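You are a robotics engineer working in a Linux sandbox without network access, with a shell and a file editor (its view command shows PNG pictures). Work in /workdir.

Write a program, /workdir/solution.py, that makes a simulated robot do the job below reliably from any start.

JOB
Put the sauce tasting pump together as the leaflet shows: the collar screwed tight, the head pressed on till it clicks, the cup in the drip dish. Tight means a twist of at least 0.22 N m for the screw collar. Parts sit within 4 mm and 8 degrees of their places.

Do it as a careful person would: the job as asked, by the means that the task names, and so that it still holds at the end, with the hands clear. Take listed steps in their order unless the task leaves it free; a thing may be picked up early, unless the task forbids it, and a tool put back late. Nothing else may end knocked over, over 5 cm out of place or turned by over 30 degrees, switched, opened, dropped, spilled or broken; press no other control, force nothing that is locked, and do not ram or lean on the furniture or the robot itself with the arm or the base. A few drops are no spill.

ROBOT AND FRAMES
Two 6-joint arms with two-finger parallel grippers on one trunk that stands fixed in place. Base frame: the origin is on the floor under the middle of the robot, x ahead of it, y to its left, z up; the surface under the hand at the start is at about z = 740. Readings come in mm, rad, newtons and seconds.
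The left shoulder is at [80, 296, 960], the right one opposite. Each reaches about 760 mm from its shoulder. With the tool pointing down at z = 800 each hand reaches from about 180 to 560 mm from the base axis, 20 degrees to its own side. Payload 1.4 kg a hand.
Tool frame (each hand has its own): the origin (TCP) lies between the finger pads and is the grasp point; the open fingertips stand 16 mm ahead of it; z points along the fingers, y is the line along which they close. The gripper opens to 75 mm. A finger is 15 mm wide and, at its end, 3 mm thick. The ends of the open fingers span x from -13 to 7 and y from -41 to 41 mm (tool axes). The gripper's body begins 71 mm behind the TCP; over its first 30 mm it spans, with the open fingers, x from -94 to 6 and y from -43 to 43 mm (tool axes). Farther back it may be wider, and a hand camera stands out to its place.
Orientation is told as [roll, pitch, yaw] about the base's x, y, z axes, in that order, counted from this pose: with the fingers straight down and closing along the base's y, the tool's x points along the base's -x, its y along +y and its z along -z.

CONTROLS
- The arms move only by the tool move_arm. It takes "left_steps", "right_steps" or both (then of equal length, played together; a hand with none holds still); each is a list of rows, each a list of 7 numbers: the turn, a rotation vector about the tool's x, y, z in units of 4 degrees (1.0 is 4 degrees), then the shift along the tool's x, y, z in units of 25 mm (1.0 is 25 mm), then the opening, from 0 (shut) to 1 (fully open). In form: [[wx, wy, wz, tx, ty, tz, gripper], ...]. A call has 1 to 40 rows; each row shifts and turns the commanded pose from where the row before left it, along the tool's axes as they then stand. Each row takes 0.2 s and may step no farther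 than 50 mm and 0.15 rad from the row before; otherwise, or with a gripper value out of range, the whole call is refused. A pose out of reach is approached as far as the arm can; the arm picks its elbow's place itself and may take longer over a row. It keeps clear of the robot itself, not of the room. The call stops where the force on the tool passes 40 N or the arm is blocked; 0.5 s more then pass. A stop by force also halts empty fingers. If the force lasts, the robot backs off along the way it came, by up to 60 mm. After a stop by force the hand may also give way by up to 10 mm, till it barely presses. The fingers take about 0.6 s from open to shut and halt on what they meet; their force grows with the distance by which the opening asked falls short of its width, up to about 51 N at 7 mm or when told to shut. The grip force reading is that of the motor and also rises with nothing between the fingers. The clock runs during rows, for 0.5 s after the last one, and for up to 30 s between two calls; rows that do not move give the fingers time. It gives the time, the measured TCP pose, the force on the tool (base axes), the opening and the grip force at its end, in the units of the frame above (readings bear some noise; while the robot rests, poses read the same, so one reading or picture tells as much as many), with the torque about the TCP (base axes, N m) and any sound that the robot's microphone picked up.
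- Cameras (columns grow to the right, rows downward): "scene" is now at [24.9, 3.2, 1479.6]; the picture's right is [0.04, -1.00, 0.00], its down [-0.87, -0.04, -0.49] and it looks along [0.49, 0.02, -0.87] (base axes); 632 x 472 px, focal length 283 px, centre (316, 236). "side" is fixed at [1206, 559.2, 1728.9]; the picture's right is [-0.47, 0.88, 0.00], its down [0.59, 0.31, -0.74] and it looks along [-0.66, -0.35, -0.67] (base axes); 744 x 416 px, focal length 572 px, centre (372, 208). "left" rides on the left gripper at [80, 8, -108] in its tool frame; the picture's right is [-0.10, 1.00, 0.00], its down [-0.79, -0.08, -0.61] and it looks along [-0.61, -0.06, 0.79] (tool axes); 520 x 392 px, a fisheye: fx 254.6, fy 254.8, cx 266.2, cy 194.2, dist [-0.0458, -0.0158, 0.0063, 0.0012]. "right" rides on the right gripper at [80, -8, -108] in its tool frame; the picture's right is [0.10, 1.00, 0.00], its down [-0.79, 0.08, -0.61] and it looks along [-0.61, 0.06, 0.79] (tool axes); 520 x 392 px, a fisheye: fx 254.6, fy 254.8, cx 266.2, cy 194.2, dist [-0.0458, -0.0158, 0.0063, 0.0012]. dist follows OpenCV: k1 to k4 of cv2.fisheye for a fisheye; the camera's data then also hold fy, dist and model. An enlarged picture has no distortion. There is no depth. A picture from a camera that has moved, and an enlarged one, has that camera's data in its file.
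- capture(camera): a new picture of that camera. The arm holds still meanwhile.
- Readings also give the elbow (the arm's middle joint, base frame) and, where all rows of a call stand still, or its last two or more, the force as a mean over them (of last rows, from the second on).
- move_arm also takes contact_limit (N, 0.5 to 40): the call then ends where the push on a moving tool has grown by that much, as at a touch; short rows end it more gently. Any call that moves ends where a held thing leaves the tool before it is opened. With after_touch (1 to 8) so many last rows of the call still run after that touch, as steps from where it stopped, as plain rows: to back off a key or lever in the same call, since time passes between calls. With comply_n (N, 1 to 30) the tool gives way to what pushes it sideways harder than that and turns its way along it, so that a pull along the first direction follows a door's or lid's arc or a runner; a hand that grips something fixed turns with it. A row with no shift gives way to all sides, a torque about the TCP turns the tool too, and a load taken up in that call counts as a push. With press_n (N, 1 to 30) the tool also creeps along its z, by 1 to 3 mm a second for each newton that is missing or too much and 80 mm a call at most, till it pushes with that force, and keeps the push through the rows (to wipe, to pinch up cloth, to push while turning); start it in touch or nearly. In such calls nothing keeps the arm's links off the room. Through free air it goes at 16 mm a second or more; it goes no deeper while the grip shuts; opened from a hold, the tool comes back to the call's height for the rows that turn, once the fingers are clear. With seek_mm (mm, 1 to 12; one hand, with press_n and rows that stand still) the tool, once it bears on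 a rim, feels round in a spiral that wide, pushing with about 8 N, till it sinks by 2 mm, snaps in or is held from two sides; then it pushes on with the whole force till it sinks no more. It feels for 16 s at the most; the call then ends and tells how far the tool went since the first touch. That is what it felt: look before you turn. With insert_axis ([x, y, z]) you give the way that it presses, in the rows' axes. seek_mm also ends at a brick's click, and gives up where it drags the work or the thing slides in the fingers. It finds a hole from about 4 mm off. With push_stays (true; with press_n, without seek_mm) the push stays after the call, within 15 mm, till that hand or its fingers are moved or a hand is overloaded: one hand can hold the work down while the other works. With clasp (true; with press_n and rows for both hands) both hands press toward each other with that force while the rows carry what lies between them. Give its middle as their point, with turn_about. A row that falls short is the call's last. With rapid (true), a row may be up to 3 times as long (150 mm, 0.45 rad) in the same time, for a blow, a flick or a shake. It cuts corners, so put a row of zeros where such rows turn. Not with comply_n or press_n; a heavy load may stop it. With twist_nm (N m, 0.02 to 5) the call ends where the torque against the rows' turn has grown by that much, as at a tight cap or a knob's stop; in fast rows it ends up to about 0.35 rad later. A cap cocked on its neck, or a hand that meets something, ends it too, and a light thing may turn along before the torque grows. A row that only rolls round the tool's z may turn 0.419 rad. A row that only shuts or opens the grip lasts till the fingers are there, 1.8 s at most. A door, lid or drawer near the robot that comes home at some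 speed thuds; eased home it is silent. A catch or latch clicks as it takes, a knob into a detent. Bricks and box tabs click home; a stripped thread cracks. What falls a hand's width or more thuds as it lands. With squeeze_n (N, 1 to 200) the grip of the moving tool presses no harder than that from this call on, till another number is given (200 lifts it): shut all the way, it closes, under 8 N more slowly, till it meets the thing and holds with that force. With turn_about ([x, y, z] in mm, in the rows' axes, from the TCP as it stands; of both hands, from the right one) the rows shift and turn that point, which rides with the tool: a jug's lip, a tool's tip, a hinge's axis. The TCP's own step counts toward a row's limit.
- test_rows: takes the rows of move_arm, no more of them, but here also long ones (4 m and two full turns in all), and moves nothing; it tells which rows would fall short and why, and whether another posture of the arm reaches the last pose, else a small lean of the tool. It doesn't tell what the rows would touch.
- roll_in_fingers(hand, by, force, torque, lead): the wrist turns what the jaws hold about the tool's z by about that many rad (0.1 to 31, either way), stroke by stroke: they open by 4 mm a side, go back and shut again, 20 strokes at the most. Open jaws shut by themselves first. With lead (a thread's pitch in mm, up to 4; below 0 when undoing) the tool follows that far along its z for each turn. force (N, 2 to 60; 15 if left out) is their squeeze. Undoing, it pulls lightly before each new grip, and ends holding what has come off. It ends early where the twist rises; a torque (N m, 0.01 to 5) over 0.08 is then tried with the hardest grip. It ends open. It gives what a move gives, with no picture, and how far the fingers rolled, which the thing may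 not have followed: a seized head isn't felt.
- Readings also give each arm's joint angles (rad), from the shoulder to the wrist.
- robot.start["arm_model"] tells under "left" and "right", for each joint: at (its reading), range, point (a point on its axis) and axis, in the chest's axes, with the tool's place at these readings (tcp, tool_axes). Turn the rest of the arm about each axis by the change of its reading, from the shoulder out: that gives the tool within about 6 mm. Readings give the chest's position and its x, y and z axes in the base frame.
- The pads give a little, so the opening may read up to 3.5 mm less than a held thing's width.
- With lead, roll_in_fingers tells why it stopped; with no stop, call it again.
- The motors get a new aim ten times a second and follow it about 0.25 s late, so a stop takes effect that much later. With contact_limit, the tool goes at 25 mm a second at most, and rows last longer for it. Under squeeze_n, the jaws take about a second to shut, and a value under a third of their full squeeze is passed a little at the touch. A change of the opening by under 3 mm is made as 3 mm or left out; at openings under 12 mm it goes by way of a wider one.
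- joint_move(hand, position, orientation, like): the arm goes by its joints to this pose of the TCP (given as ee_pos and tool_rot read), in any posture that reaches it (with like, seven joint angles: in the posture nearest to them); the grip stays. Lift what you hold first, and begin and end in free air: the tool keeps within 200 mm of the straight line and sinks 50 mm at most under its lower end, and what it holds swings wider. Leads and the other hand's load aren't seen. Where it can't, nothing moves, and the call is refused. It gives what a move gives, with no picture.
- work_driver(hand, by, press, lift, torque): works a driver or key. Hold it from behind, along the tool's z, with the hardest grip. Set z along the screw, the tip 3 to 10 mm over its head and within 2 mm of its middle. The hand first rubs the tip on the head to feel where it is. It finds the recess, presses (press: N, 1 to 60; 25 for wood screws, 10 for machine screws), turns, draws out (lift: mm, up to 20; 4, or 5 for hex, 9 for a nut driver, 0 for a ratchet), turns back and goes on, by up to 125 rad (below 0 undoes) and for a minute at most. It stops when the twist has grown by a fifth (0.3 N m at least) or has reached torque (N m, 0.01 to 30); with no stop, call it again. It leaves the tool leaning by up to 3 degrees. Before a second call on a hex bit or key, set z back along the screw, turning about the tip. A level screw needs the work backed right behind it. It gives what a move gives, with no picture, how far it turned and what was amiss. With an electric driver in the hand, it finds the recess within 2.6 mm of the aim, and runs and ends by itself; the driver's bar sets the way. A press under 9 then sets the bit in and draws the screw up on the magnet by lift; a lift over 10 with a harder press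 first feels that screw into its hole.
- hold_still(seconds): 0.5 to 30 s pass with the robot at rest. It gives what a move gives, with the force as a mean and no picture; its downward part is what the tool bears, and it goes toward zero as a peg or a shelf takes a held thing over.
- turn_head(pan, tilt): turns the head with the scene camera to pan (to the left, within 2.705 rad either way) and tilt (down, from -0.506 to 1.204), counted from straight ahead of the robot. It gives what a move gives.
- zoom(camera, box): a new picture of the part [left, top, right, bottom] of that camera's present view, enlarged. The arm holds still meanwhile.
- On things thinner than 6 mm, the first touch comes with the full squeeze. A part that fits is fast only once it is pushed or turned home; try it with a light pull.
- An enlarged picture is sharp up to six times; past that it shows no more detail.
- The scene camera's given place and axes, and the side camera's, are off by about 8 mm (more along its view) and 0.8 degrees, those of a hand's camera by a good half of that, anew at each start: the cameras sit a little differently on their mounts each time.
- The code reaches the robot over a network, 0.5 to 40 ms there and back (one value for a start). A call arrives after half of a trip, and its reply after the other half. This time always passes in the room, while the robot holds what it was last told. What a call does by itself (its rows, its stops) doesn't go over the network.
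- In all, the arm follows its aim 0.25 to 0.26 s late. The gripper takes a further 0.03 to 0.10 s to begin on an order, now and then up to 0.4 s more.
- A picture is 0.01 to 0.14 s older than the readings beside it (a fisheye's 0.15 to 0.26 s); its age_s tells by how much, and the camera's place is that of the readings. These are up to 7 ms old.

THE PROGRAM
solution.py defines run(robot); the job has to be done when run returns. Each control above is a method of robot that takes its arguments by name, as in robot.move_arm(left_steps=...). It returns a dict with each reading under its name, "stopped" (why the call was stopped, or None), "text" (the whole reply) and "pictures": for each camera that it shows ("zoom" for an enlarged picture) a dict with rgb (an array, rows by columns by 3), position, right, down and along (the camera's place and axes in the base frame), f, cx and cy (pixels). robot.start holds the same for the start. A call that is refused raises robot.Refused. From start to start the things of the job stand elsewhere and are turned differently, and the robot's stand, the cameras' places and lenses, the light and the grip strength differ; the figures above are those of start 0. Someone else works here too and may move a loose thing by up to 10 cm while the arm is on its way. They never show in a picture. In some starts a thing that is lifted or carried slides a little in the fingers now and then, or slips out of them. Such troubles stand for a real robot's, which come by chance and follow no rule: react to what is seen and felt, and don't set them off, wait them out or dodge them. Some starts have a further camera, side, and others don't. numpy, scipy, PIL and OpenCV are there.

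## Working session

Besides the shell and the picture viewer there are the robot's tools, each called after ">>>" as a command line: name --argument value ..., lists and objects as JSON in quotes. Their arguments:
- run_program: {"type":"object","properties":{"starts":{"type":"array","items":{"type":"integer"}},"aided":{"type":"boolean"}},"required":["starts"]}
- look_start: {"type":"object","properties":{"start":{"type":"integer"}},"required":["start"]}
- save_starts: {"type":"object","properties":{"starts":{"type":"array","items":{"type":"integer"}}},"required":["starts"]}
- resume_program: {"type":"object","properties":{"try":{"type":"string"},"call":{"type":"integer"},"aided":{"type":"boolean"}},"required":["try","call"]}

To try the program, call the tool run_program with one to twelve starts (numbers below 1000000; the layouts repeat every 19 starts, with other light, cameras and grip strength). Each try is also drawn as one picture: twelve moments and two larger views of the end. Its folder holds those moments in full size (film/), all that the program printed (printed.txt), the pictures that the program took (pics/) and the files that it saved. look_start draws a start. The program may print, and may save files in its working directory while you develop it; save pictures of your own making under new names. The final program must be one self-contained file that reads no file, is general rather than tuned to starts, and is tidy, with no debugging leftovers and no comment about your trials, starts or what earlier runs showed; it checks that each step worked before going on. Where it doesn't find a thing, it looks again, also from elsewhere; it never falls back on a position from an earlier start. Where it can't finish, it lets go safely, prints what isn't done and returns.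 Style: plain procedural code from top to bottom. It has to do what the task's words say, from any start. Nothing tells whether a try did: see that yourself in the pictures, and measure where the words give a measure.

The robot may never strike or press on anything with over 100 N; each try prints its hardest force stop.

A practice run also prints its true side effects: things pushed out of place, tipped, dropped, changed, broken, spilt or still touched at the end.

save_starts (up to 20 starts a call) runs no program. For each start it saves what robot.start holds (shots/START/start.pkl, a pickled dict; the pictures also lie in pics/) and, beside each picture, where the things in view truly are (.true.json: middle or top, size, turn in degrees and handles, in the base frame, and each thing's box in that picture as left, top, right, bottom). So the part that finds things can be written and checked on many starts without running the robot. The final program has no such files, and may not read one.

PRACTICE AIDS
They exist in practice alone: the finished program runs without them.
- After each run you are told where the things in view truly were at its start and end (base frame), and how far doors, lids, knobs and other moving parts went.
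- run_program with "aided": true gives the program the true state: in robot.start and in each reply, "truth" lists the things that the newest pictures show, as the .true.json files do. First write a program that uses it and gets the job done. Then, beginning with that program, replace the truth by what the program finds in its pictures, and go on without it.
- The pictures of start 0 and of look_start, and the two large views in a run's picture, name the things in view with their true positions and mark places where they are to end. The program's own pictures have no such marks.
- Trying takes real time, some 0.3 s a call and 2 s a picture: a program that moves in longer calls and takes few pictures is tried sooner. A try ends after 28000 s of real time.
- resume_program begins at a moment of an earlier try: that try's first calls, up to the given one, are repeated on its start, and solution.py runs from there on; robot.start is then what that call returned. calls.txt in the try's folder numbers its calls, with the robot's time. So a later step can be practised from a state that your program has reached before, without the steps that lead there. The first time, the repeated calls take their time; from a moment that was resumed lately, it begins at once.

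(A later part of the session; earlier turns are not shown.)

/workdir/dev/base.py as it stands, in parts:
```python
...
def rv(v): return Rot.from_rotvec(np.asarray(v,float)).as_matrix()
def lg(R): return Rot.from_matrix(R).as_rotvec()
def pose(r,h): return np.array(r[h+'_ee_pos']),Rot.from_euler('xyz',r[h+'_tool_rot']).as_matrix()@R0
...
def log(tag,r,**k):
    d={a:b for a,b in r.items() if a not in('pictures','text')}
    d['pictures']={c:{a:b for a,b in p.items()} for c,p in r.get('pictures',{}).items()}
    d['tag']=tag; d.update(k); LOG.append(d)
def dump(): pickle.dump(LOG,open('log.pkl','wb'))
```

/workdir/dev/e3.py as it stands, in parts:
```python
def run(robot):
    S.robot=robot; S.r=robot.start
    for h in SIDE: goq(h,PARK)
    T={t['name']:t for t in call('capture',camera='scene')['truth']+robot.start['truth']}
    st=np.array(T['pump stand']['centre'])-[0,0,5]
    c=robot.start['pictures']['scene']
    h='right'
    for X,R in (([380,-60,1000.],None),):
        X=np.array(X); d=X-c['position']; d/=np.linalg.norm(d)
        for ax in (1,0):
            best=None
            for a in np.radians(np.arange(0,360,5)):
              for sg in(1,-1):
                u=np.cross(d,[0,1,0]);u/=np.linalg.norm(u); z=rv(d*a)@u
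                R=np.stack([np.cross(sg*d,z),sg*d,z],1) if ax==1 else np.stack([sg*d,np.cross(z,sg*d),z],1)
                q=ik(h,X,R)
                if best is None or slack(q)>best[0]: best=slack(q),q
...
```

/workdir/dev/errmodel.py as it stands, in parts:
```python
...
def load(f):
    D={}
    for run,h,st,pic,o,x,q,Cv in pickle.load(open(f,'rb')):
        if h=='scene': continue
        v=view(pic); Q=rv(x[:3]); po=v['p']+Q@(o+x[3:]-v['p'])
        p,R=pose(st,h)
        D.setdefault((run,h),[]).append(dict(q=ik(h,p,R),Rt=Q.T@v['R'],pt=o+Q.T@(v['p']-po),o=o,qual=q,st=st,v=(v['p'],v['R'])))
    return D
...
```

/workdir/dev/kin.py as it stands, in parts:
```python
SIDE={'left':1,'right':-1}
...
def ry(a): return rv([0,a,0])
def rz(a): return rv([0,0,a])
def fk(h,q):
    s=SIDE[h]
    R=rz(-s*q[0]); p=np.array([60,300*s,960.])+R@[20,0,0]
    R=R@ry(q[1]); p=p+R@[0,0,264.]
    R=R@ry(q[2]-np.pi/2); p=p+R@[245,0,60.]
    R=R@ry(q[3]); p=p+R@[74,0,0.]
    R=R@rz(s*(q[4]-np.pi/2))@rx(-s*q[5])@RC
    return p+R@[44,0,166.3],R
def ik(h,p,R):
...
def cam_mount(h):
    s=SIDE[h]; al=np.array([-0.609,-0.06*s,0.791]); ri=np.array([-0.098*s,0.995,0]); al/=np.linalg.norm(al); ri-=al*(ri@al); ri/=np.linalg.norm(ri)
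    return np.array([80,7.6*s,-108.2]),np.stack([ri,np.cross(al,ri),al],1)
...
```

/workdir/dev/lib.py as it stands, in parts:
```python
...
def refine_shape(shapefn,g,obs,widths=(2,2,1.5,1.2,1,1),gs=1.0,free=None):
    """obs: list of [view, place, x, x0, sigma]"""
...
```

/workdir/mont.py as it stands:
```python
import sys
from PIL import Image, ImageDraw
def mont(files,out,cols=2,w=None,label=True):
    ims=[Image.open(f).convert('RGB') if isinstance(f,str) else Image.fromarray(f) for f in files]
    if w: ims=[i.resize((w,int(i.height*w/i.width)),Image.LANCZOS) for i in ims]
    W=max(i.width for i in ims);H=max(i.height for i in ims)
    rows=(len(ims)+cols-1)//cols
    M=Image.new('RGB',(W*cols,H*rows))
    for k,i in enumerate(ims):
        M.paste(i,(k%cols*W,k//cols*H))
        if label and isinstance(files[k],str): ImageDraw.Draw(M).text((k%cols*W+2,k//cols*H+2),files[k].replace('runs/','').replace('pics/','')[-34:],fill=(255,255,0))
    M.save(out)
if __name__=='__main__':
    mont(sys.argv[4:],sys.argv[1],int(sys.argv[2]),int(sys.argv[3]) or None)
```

View /workdir/m.png

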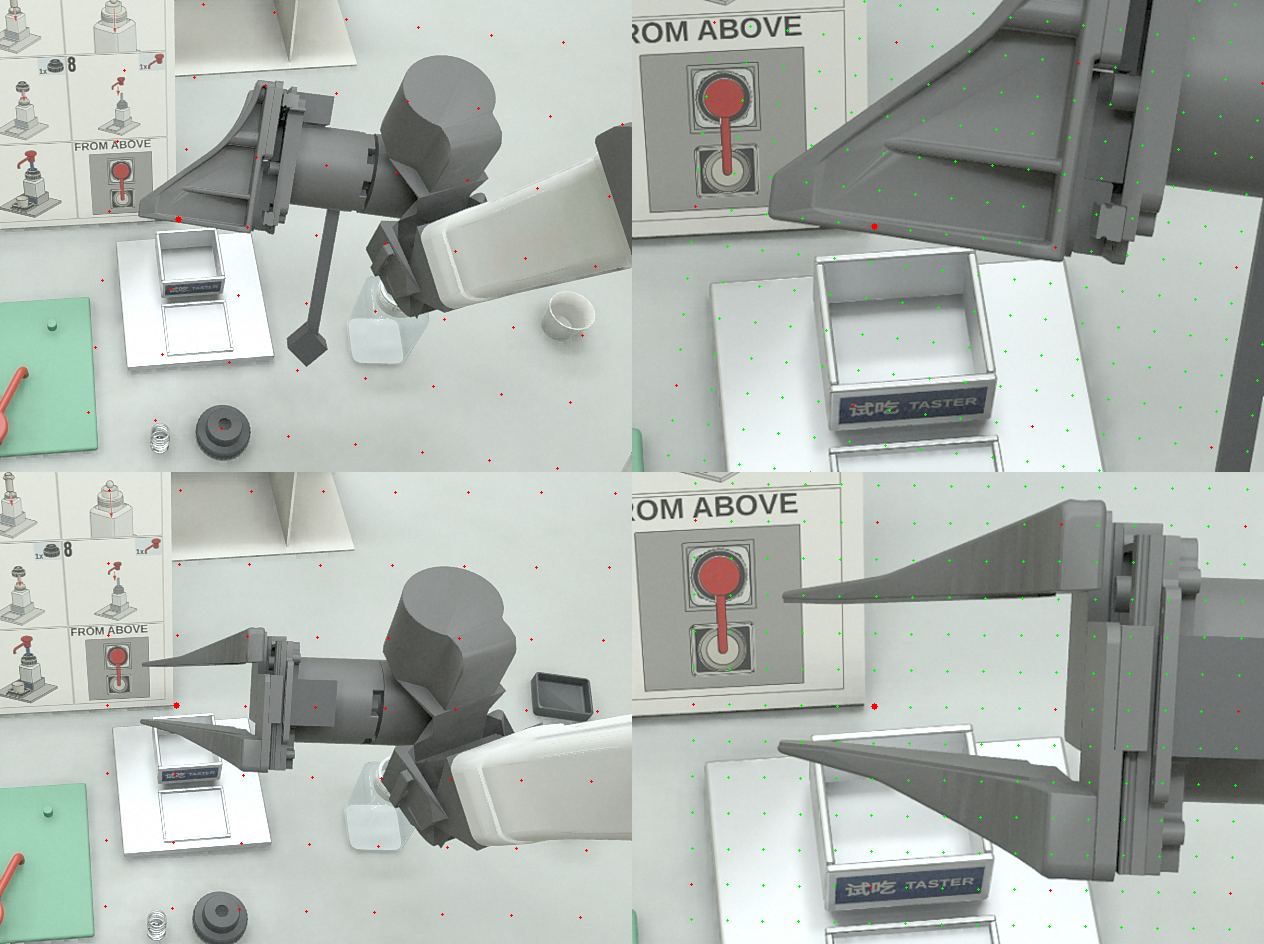

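View /workdir/m2.png

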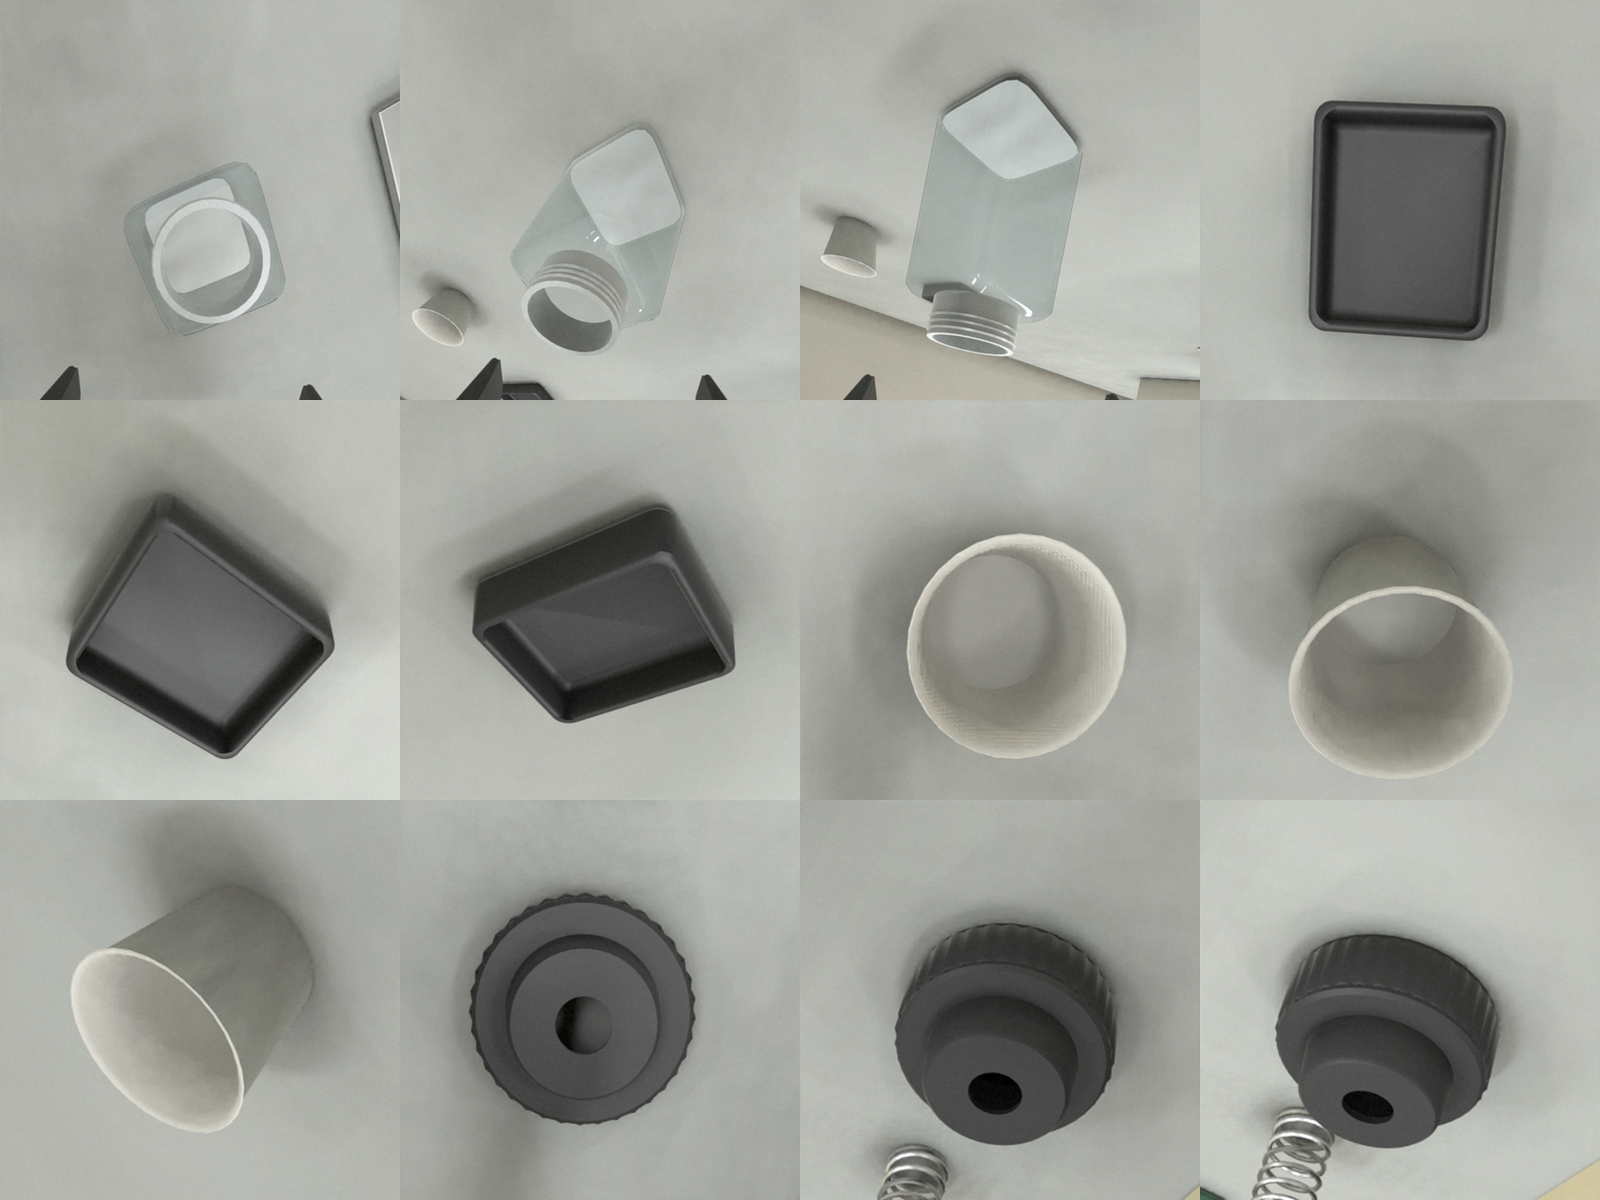

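View /workdir/m3.png

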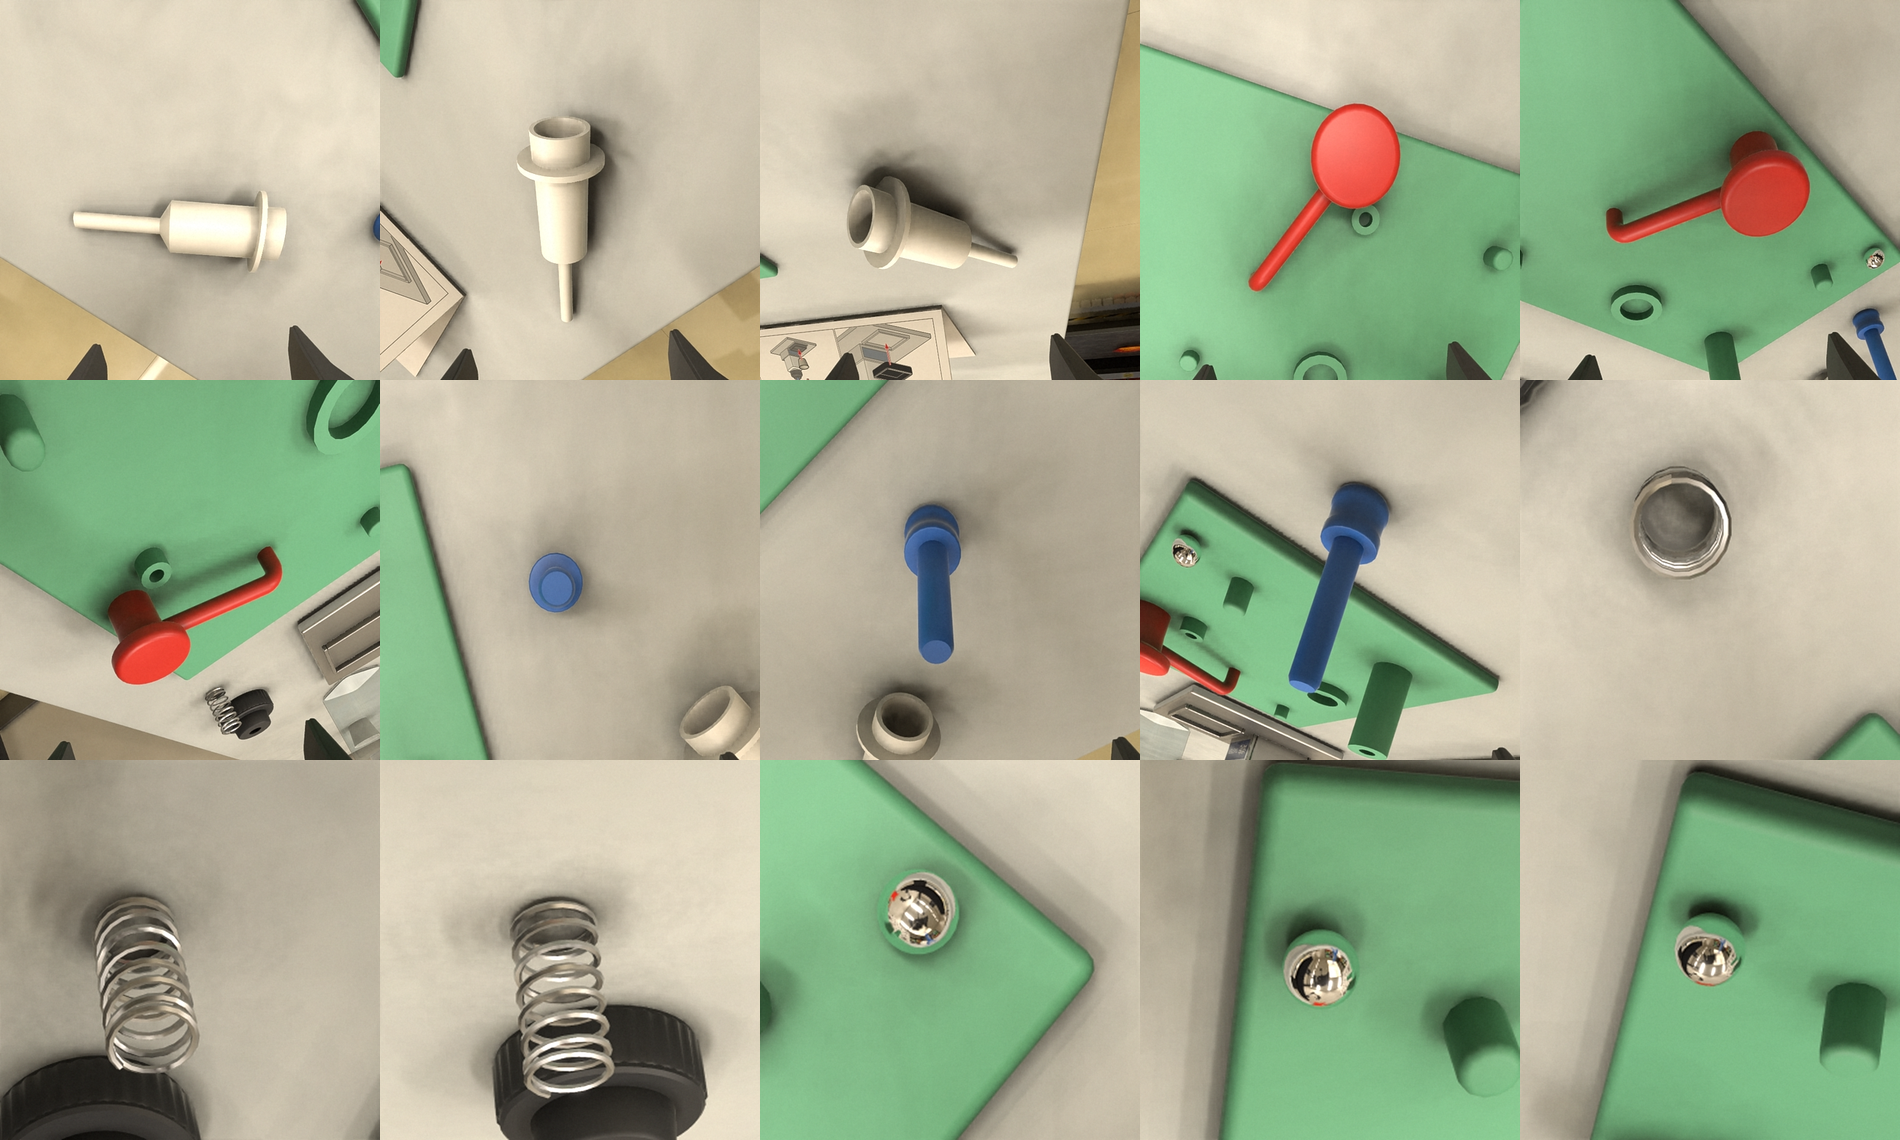

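```bash
cd /workdir; cat > dev/fit.py <<'E'
def rings(rows):
    """Cross-sections (z, half length, half width, corner radius, middle x, middle y); (z, r) is a circle."""
    return np.array([(r[0],r[1],r[1],r[1],0,0) if len(r)==2 else (*r,0,0)[:6] for r in rows],float)
def solid(outer,inner=(),at=(0,0,0),R=np.eye(3),hide=()):
    return dict(outer=rings(outer),inner=rings(inner),at=np.array(at,float),R=R,hide=hide)
def wire(points,radius):
    return dict(line=np.array(points,float),radius=radius)
ANG=np.concatenate([np.linspace(0,np.pi/2,25)+k*np.pi/2 for k in range(4)])
QUAD=np.repeat([[1,1],[-1,1],[-1,-1],[1,-1]],25,axis=0)
RAD=np.stack([np.cos(ANG),np.sin(ANG),0*ANG],1)
def unit(v): return v/(np.linalg.norm(v,axis=-1,keepdims=True)+1e-12)
def ring_points(z,a,b,r,x,y):
    return np.column_stack([QUAD*[a-r,b-r]+[x,y],np.full(len(ANG),z)])+r*RAD
def within(prof,P):
    a,b,r,x,y=(np.interp(P[:,2],prof[:,0],prof[:,k]) for k in range(1,6))
    dx=np.maximum(np.abs(P[:,0]-x)-a+r,0); dy=np.maximum(np.abs(P[:,1]-y)-b+r,0)
    return (P[:,2]>=prof[0,0])&(P[:,2]<=prof[-1,0])&(dx*dx+dy*dy<=r*r)
def inside(shape,P):
    hit=np.zeros(P.shape[:-1],bool)
    for s in shape:
        if 'outer' in s:
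            Q=(P-s['at'])@s['R']; o=s['outer']; wide=(o[:,1:3]+np.abs(o[:,4:])).max()
            m=(Q[...,2]>=o[0,0])&(Q[...,2]<=o[-1,0])&(np.abs(Q[...,0])<=wide)&(np.abs(Q[...,1])<=wide)
            m[m]=within(o,Q[m])
            if len(s['inner']): m[m]=~within(s['inner'],Q[m])
            hit|=m
    return hit
def resample(A,step,least=1):
    arc=np.r_[0,np.cumsum(np.linalg.norm(np.diff(A[:,:3],axis=0),axis=1))]
    n=max(least,int(arc[-1]/step)); u=(np.arange(n)+0.5)*arc[-1]/n
    return np.stack([np.interp(u,arc,col) for col in A.T],1)
RAY=np.concatenate([np.arange(0.8,6,0.8),np.arange(6,40,1.5),np.arange(40,130,3.)])
def contour(shape,eye,step):
    """Points and tangents of the edges and outlines that an eye at this place (object frame) sees."""
    out=[]
    for s in shape:
        if 'line' in s:
            A=resample(np.hstack([s['line'],np.gradient(s['line'],axis=0)]),step); T=unit(A[:,3:]); N=unit(np.cross(T,eye-A[:,:3]))
            out+=[np.stack([A[:,:3]+k*s['radius']*N,T,k*N],1) for k in(1,-1)]
            continue
        e=(eye-s['at'])@s['R']; got=[]
        for prof,sign in((s['outer'],1),(s['inner'],-1)):
            pts=[ring_points(*r) for r in prof]
            for k,A in enumerate(pts):
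                if sign*(k+1) in s['hide']: continue
                A=resample(np.column_stack([np.vstack([A,A[:1]]),np.r_[ANG,2*np.pi]]),step,8); c,n=np.cos(A[:,3]),np.sin(A[:,3])
                got.append(np.stack([A[:,:3],np.stack([-n,c,0*c],1),sign*np.stack([c,n,0*c],1)],1))
            for A,B in zip(pts,pts[1:]):
                if B[0,2]-A[0,2]<0.3: continue
                nrm=np.cross(RAD[:,[1,0,2]]*[-1,1,0],B-A); d=(nrm*(e-A)).sum(1)
                for i in np.flatnonzero((d[:-1]*d[1:]<0)&(np.arange(99)%25!=24)):
                    w=d[i]/(d[i]-d[i+1]); a=A[i]+w*(A[i+1]-A[i]); b=B[i]+w*(B[i+1]-B[i]); P=resample(np.array([a,b]),step)
                    got.append(np.stack([P,0*P+unit(b-a),0*P+sign*unit(nrm[i])],1))
        got=np.vstack(got)@s['R'].T; got[:,0]+=s['at']; out.append(got)
    P,T,N=np.vstack(out).transpose(1,0,2)
    seen=~inside(shape,(P+0.15*N)[:,None]+unit(eye-P)[:,None]*RAY[:,None]).any(1)
    return P[seen],T[seen]
def view(pic,p=None,R=None):
    img=cv2.GaussianBlur(np.sqrt(pic['rgb'].astype(np.float32)+4),(0,0),0.8)
    if p is None: p,R=np.array(pic['position'],float),Rot.from_matrix(np.stack([pic['right'],pic['down'],pic['along']],1)).as_matrix()
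    return dict(p=p,R=R,f=pic['f'],c=np.array([pic['cx'],pic['cy']])-0.5,rgb=pic['rgb'],blockers=[],
                gx=cv2.Sobel(img,-1,1,0,scale=1/8),gy=cv2.Sobel(img,-1,0,1,scale=1/8))
def project(v,X):
    Y=(X-v['p'])@v['R']; return v['c']+v['f']*Y[...,:2]/np.maximum(Y[...,2:],1)
def sample(img,uv):
    uv=uv.astype(np.float32); return cv2.remap(img,uv[...,0],uv[...,1],cv2.INTER_LINEAR)
def across(v,uv,n):
    """Strength of the edge that runs across the direction n at these pixels."""
    gx,gy=sample(v['gx'],uv),sample(v['gy'],uv); nx,ny=n[:,0,None,None].astype(np.float32),n[:,1,None,None].astype(np.float32)
    a=np.sqrt(((gx*nx+gy*ny)**2).mean(-1)); b=np.sqrt(((gx*ny-gy*nx)**2).mean(-1))
    return np.maximum(a-b,0)
def outline(v,shape,p,R,px=5):
    eye=(v['p']-p)@R
    P,T=contour(shape,eye,px*np.linalg.norm(eye)/v['f']); X=P@R.T+p
    uv=project(v,X); t=unit(project(v,X+0.1*T@R.T)-uv)
    ok=((uv>3)&(uv<np.array(v['rgb'].shape[1::-1])-4)).all(1)
    for other,q,Q in v['blockers']:
        ok[ok]=~inside(other,((X[ok]-q)@Q)[:,None]+(unit(v['p']-X[ok])@Q)[:,None]*RAY[:,None]).any(1)
    return P[ok],uv[ok],t[ok][:,::-1]*[-1,1]
def best_shift(v,uv,n,reach):
    k=max(1,len(uv)//250); uv,n=uv[::k],n[::k]
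    g=np.arange(-reach,reach+1,1.5); D=np.stack(np.meshgrid(g,g),-1).reshape(-1,2)
    sc=np.concatenate([np.tanh(across(v,uv[:,None]+d,n)/0.25).mean(0) for d in np.array_split(D,len(D)//8000+1)])
    i=np.argmax(sc); return D[i],sc[i]
def fit(v,shape,place,x0,sigma,widths=(5,3,2,1.3,1,1),x=None):
    """Moves the shape, at place(x) = (position, rotation), till its edges lie on those of the picture."""
    x0=np.array(x0,float); x=x0.copy() if x is None else np.array(x,float); sigma=np.array(sigma,float)
    for w in widths:
        P,uv,n=outline(v,shape,*place(x))
        if len(P)<12: return x,0.,None
        s=np.arange(-np.ceil(2.5*w)-1,np.ceil(2.5*w)+1.1,0.5)
        G=across(v,uv[:,None]+n[:,None]*s[:,None],n)
        peak=(G[:,1:-1]>=G[:,:-2])&(G[:,1:-1]>G[:,2:])
        i=np.argmax(peak*np.tanh(G[:,1:-1]/0.6)*np.exp(-s[1:-1]**2/(2*w*w)),1)+1; k=np.arange(len(P))
        a,b,c=G[k,i-1],G[k,i],G[k,i+1]
        off=s[i]+0.25*np.clip((a-c)/np.minimum(a-2*b+c,-1e-6),-1,1)
        strength=np.tanh(b/0.25)**2*peak[k,i-1]; goal=(uv*n).sum(1)+off
        def miss(x):
            p,R=place(x); return (project(v,P@R.T+p)*n).sum(1)-goal
        e=miss(x); J=np.stack([(miss(x+1e-3*d)-e)/1e-3 for d in np.diag(sigma)],1); z=np.zeros(len(x))
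        for _ in range(4):
            W=strength/(1+((e+J@z)/(0.6*w))**2)**2*0.5
            H=J.T@(J*W[:,None])+np.eye(len(x)); z=-np.linalg.solve(H,J.T@(W*e)+(x-x0)/sigma)
        x=x+z*sigma
    return x,float((strength*np.exp(-(e+J@z)**2/2)).mean()),np.linalg.inv(H)*np.outer(sigma,sigma)
def draw(v,items,scale=1,col=(0,255,0),gamma=1):
    im=cv2.resize((255*(v['rgb']/255.)**gamma).astype(np.uint8),None,fx=scale,fy=scale,interpolation=cv2.INTER_CUBIC)
    for shape,p,R in items:
        for u in outline(v,shape,p,R)[1]: cv2.circle(im,tuple(int(round(((a+.5)*scale-.5)*16)) for a in u),14,col,-1,cv2.LINE_AA,4)
    return im
STAND=[solid([(0,77.5,75,.2),(9.2,77.5,75,.2)],at=(-33,0,0)),
     solid([(9.2,32.5,32.5,.2),(40,32.5,32.5,.2)],[(9.2,30,30,.2),(40,30,30,.2)]),
     solid([(9.2,29.7,33.7,.2),(14.2,29.7,33.7,.2)],[(9.2,28,32,.2),(14.2,28,32,.2)],at=(-73,0,0)),
     solid([(0,10.1,29.6,.2)],at=(-32.8,0,25.2),R=ry(-np.pi/2))]
def swing(v,uv,d):
    a,b=(unit(v['R']@np.r_[(u-v['c'])/v['f'],1]) for u in(uv,uv+d)); return rv(np.cross(a,b))
def lock_on(v,shape,p,R,reach,scales=(-.04,0,.04),rolls=(-3,0,3),sigma=(.06,15),top=3):
    """Six-axis fit from a rough pose; returns position, rotation and quality."""
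    def place(x): return v['p']+rv(x[:3])@(p+x[3:]-v['p']),rv(x[:3])@R
    tries=[]; d=p-v['p']
    for a in rolls:
        for sc in scales:
            x=np.r_[unit(d)*np.radians(a),d*sc]
            P,uv,n=outline(v,shape,*place(x)); s,q=best_shift(v,uv,n,reach)
            x[:3]=lg(swing(v,uv.mean(0),s)@rv(x[:3])); tries.append((q,x))
    tries.sort(key=lambda t:-t[0])
    x,q,C=max((fit(v,shape,place,np.zeros(6),np.repeat(sigma,3),widths=(5,4,3,3,2,2,1.3,1,1),x=x) for _,x in tries[:top]),key=lambda t:t[1])
    return *place(x),q
E
cat > dev/shp1.py <<'E'
exec(open('/workdir/dev/lib.py').read())
from scipy.optimize import least_squares
def true_cam(h,q,x):
    cp,cR=cam_mount(h); p,R=fk(h,q+x[:6]); return p+R@(cp+x[9:12]),R@rv(x[6:9])@cR
def calib(h,L,o):
    sg=np.r_[[.05]*6,[.006]*3,[3]*3]; x=np.zeros(12)
    for it in range(2):
        obs=[]
        for l in L:
            q=ik(h,*pose(l['state'],h)); v=view(l['pictures']['zoom'],*true_cam(h,q,x))
            p,R,ql=lock_on(v,STAND,o,np.eye(3),50) if it==0 else lock_on(v,STAND,o,np.eye(3),8,(0,),(0,),(.01,4))
            obs.append((q,(p-v['p'])@v['R'],v['R'].T@R,ql))
        def res(z):
            out=[]
            for q,p,R,ql in obs:
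                pc,Rc=true_cam(h,q,z*sg); out+=[np.degrees(lg(Rc@R))/.3,((o-pc)@Rc-p)/1]
            return np.r_[np.ravel(out),z]
        r=least_squares(res,x/sg,loss='soft_l1'); x=r.x*sg
    print(h,np.array([o[3] for o in obs]),np.degrees(x[:9]),x[9:],r.fun[:-12].reshape(-1,6).std(0))
    return x
if __name__=='__main__':
    L=pickle.load(open('runs/006_start4/log.pkl','rb')); X={}
    for h in SIDE: X[h]=calib(h,[l for l in L if l['tag']=='pump stand' and l['hand']==h],np.array([490.5,-100,740]))
    V={}
    for l in L:
        if l['tag'] in('grip','pump stand'): continue
        h=l['hand']; q=ik(h,*pose(l['state'],h))
        V.setdefault(l['tag'],[]).append((view(l['pictures']['zoom'],*true_cam(h,q,X[h])),l.get('truth'),fk(h,q+X[h][:6])))
    pickle.dump(V,open('parts4.pkl','wb'))
E
python3 dev/shp1.py
cat > dev/shp2.py <<'E'
exec(open('/workdir/dev/lib.py').read())
V=pickle.load(open('parts4.pkl','rb'))
def jar(g):
    a,r,h1,h2,ro,ri=g
    return [solid([(0,a,a,r),(h1,a,a,r),(h2,ro),(105,ro)],[(h2,ri),(105,ri)])]
def dish(g):
    a,b,r,w,da,fl=g
    return [solid([(0,a-da,b-da,r),(16,a,b,r)],[(fl,a-w-da,b-w-da,2),(16,a-w,b-w,2)])]
def cup(g):
    r0,a,b,h,w=g
    return [solid([(0,r0),(h,a,b,min(a,b))],[(2,r0-w),(h,a-w,b-w,min(a,b)-w)])]
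def collar(g):
    r,h,r2,ri,H=g
    return [solid([(0,r),(h,r),(h+.01,r2),(H,r2)],[(H-3,ri),(H,ri)])]
def barrel(g):
    rt,z1,z2,rb,z3,rf,z4,r2,ri,H=g
    return [solid([(0,rt),(z1,rt),(z2,rb),(z3,rb),(z3+.01,rf),(z4,rf),(z4+.01,r2),(H,r2)],[(z2+3,ri),(H,ri)])]
def piston(g):
    r,h,rs,H,ch=g
    return [solid([(0,r),(h,r),(h+.01,rs),(H-2,rs),(H,rs-ch)],hide=(4,))]
def head(g):
    rb,z1,rd,z2,z3,rs,zs,xs,ze,zt=g
    return [solid([(0,rb),(z1,rb),(z1+.01,rd-1.5),(z2,rd),(z3,rd),(32,rd-2)],hide=(3,4,5)),wire([(rd,0,zs),(xs/2,0,(zs+ze)/2),(xs-5,0,ze)],rs),wire([(xs,0,ze-5),(xs,0,zt)],rs)]
def spring(g):
    r,w,turns,z0,z1=g; t=np.linspace(0,1,300)
    return [wire(np.stack([r*np.cos(2*np.pi*turns*t),r*np.sin(2*np.pi*turns*t),z0+(z1-z0)*t],1),w)]
def board(g):
    return [solid([(0,85,115,3),(8,85,115,3)])]
def up(t,dz=0): return np.array([*t['centre'][:2],t['foot_top_z'][0]+dz])
def job(name,fn,g,p,Rs,free=None,zs=1,its=2):
    obs=[];ims=[]
    for v,t,_ in V[name]:
        best=max((lock_on(v,fn(g),pp,R,70,rolls=(0,),sigma=(.02,4),top=2) for pp,R in ([(p,R) for R in Rs] if p is not None else Rs)),key=lambda b:b[2]); p1,R1,q=best
        print(name,p1,np.degrees(lg(R1)),round(q,2))
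        obs.append([v,lambda x,p1=p1,R1=R1:(p1+x[3:],rv(x[:3])@R1),np.zeros(6),np.zeros(6),[.01]*3+[1]*3])
    for i in range(its): g=refine_shape(fn,g,obs,widths=(6,5,4,3,2,2,1.5,1.2,1) if i==0 else (2,1.5,1,1),free=free)
    for o in obs: print('   ',o[1](o[2])[0],np.degrees(lg(o[1](o[2])[1])))
    return [draw(o[0],[(fn(g),*o[1](o[2]))],1,gamma=.7,col=(255,0,255)) for o in obs]
T={k:V[k][0][1] for k in V}
if __name__=='__main__':
    ims=[]
    ims+=job('square pump jar',jar,[28,8,80,84,21,18],np.array([402,-236,740.]),[rz(np.radians(-130))])
    ims+=job('drip dish',dish,[30,26,5,3,1,3],up(T['drip dish']),[rz(np.radians(-105))])
    ims+=job('tasting cup',cup,[16,22,21.5,35.5,1],up(T['tasting cup']),[rz(np.radians(7))])
    ims+=job('screw collar',collar,[25.5,16,16,6.3,29],up(T['screw collar']),[np.eye(3)],free=[0,1,2,3])
    mont(ims,'m.png',4,440)
E
python3 dev/shp2.py
```

```text
left [0.8  0.81 0.73 0.76 0.68] [ 0.04  1.11 -1.2   1.73  1.55 -1.86 -0.3   0.06  0.04] [-4.88 -0.79 -0.73] [1.09 0.4  0.23 0.69 0.91 0.38]
right [0.86 0.67 0.78 0.85 0.84] [ 0.79  0.35 -0.59  0.    1.77 -1.35  0.32  0.41 -0.07] [-2.82  2.21  9.57] [0.65 0.34 0.3  0.42 0.24 0.18]
square pump jar [ 388.77 -219.44  741.11] [  -0.74    3.73 -129.52] 0.07
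square pump jar [ 387.26 -243.53  739.97] [  -2.03   -0.1  -131.05] 0.04
square pump jar [ 384.59 -255.03  745.48] [  -0.89   -1.39 -133.26] 0.11
0.087 [27.9   7.98 78.5  83.94 21.76 18.56]
0.087 [27.81  7.89 78.27 83.98 21.78 18.62]
    [ 388.46 -219.62  741.02] [  -0.54    4.52 -129.51]
    [ 387.34 -243.25  739.85] [  -2.12   -0.23 -131.06]
    [ 384.13 -255.43  745.54] [  -0.77   -1.12 -133.26]
drip dish [ 534.2  -530.29  748.13] [  -0.42   -0.43 -105.15] 0.47
drip dish [ 540.59 -528.04  735.01] [   0.11   -2.03 -105.58] 0.36
drip dish [ 539.07 -532.64  738.18] [   0.12   -0.64 -104.94] 0.41
0.578 [29.81 25.93  4.7   2.12  1.24  2.56]
0.579 [29.8  25.9   5.02  2.13  1.18  2.48]
    [ 534.3  -530.06  746.92] [  -2.5     0.86 -105.39]
    [ 540.63 -527.51  734.37] [   0.8    -0.79 -105.16]
    [ 538.34 -531.96  738.9 ] [   0.12   -0.65 -104.95]
tasting cup [ 396.52 -479.99  750.71] [-0.37 -0.51  6.86] 0.42
tasting cup [ 393.18 -482.59  747.76] [ 0.32 -0.25  6.4 ] 0.23
tasting cup [ 391.24 -472.45  747.23] [-1.82  0.57  7.74] 0.42
0.587 [14.92 21.99 21.96 36.02 -0.  ]
0.588 [14.91 22.   21.98 35.99 -0.  ]
    [ 396.08 -479.61  749.79] [-0.2   0.05  6.86]
    [ 392.5  -482.97  748.35] [0.05 0.09 6.4 ]
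    [ 391.25 -471.85  746.85] [-1.03  0.38  7.74]
screw collar [ 303.37 -110.93  745.29] [0.13 0.93 0.16] 0.56
screw collar [ 305.42 -113.43  745.26] [ 0.18  0.51 -0.27] 0.47
screw collar [ 306.22 -115.19  744.24] [ 0.31  0.7  -0.36] 0.54
0.546 [25.64 15.88 15.99  6.2  29.  ]
0.548 [25.59 15.89 15.97  6.19 29.  ]
    [ 303.26 -110.57  746.06] [0.58 1.12 0.16]
    [ 305.36 -113.33  745.16] [ 0.08  0.46 -0.27]
    [ 306.17 -115.08  744.18] [ 0.15  0.65 -0.36]
```

View /workdir/m.png

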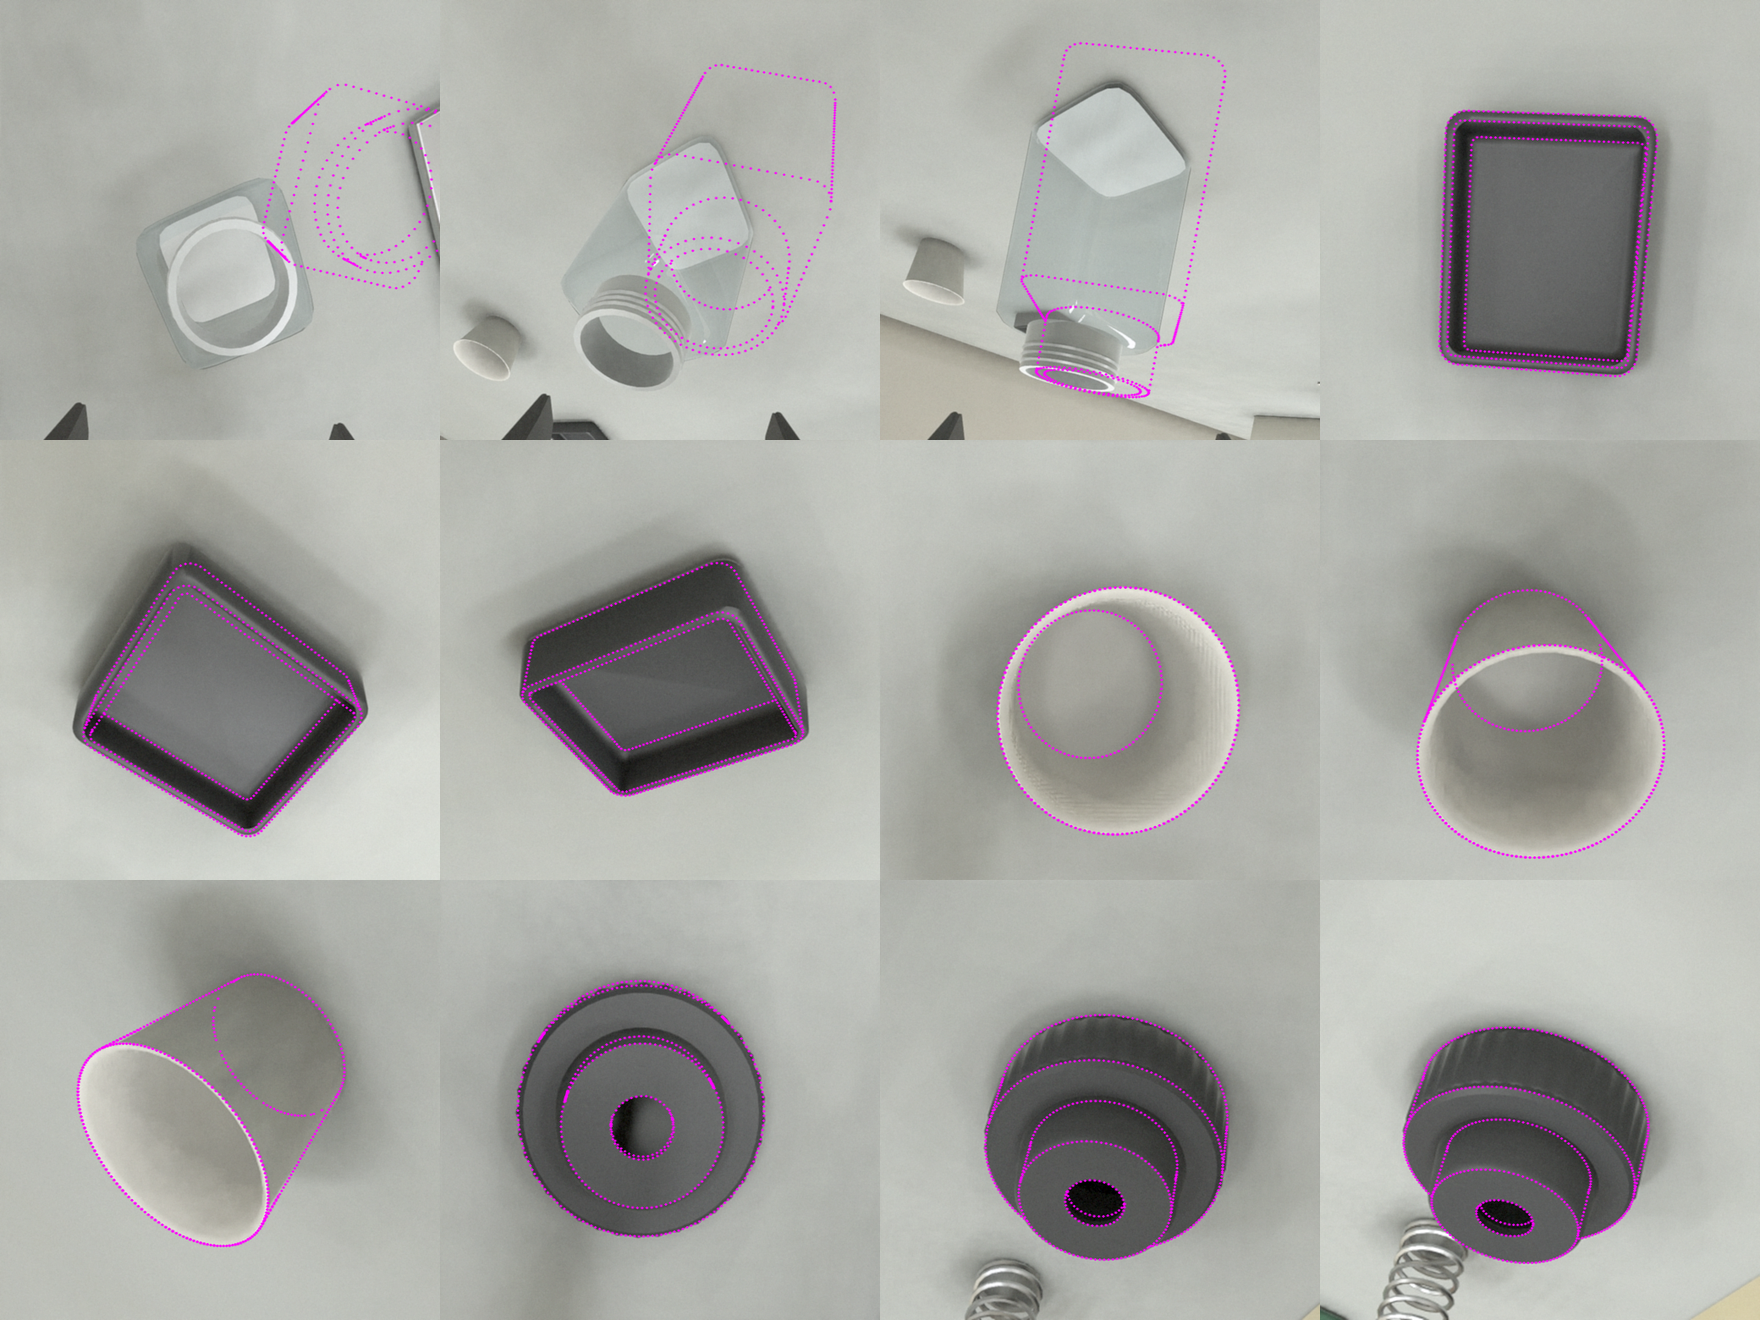

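```bash
cd /workdir; cat > t.py <<'E'
__name__='x'
exec(open('dev/shp2.py').read())
ims=[]
ims+=job('square pump jar',jar,[28,8,80,84,21,18],np.array([392,-282,745.]),[rz(np.radians(-96))],free=[1,2,3,4,5])
t=T['pump barrel'];c=np.array(t['centre'])
Rs=[]
for a in (-52,128,38,-142):
    R=rz(np.radians(a))@ry(np.radians(81.5)); Rs.append((c-R@[0,0,56],R))
ims+=job('pump barrel',barrel,[4,45,52,14,97,20.5,100,14,11,112],None,Rs,free=list(range(9)))
ims+=job('pump piston',piston,[10,14,5.5,67,1],up(T['pump piston']),[np.eye(3)],free=[1,2,4])
t=T['pump head'];c=up(t);Rs=[]
for a in (63,153,-27,-117):
    R=rz(np.radians(a)); Rs.append((c-R@[28.5,0,0],R))
ims+=job('pump head',head,[10,24,19,26,30,4.5,19,72,17,2],None,Rs)
mont(ims,'m.png',4,440)
E
python3 t.py
```

```text
square pump jar [ 392.24 -282.98  747.02] [  0.03   0.04 -96.12] 0.5
square pump jar [ 394.85 -285.37  743.75] [ -0.84  -2.25 -95.95] 0.35
square pump jar [ 391.96 -282.    741.91] [ -0.53  -0.74 -95.9 ] 0.57
0.568 [28.    7.54 81.69 85.47 20.9  18.3 ]
0.568 [28.    7.55 81.64 85.47 20.9  18.29]
    [ 391.64 -283.4   746.46] [ -0.35   0.05 -96.18]
    [ 395.04 -285.62  742.78] [ -0.76  -2.2  -95.89]
    [ 392.09 -282.22  741.49] [ -0.42   0.07 -95.79]
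pump barrel [495.87 399.75 742.35] [  97.82   31.71 -114.46] 0.49
pump barrel [494.   407.28 742.11] [  97.15   35.18 -112.51] 0.34
pump barrel [494.81 406.37 744.55] [  96.66   34.38 -112.09] 0.33
0.494 [  4.01  42.98  49.28  13.51  97.02  20.78  99.83  13.67  12.11 112.  ]
0.49 [  4.    42.91  49.21  13.5   96.96  20.71  99.76  13.61  12.04 112.  ]
    [495.9  399.5  742.35] [  98.8    31.29 -114.46]
    [494.06 406.61 742.29] [  97.58   35.03 -112.5 ]
    [495.   406.42 744.85] [  97.14   34.11 -112.17]
pump piston [344.01 288.51 747.32] [1.08 1.57 0.03] 0.61
pump piston [347.96 285.06 743.04] [ 0.87 -0.14  0.33] 0.77
pump piston [346.86 288.53 739.35] [ 0.2   0.19 -0.17] 0.7
0.754 [10.   14.59  5.48 67.    0.97]
0.753 [10.   14.54  5.48 67.    0.97]
    [343.85 288.56 747.75] [1.13 2.37 0.03]
    [347.66 284.65 743.41] [ 0.74 -0.06  0.34]
    [346.32 289.81 739.92] [-0.18  0.09 -0.17]
pump head [312.25 111.1  750.84] [  0.31   0.77 -26.5 ] 0.61
pump head [311.26 104.92 752.97] [ -0.05   0.36 -26.33] 0.44
pump head [319.62 117.   751.31] [  0.18   0.06 -27.02] 0.5
0.759 [10.43 24.92 19.64 27.51 29.06  4.01 18.37 71.7  16.66  2.  ]
0.763 [10.43 24.87 19.65 27.77 29.03  4.01 18.36 71.71 16.61  2.  ]
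    [311.63 111.59 751.21] [ -0.15   0.93 -27.34]
    [310.9  105.76 752.05] [ -0.14   0.59 -26.32]
    [320.15 116.92 751.2 ] [  0.08  -0.24 -26.74]
```

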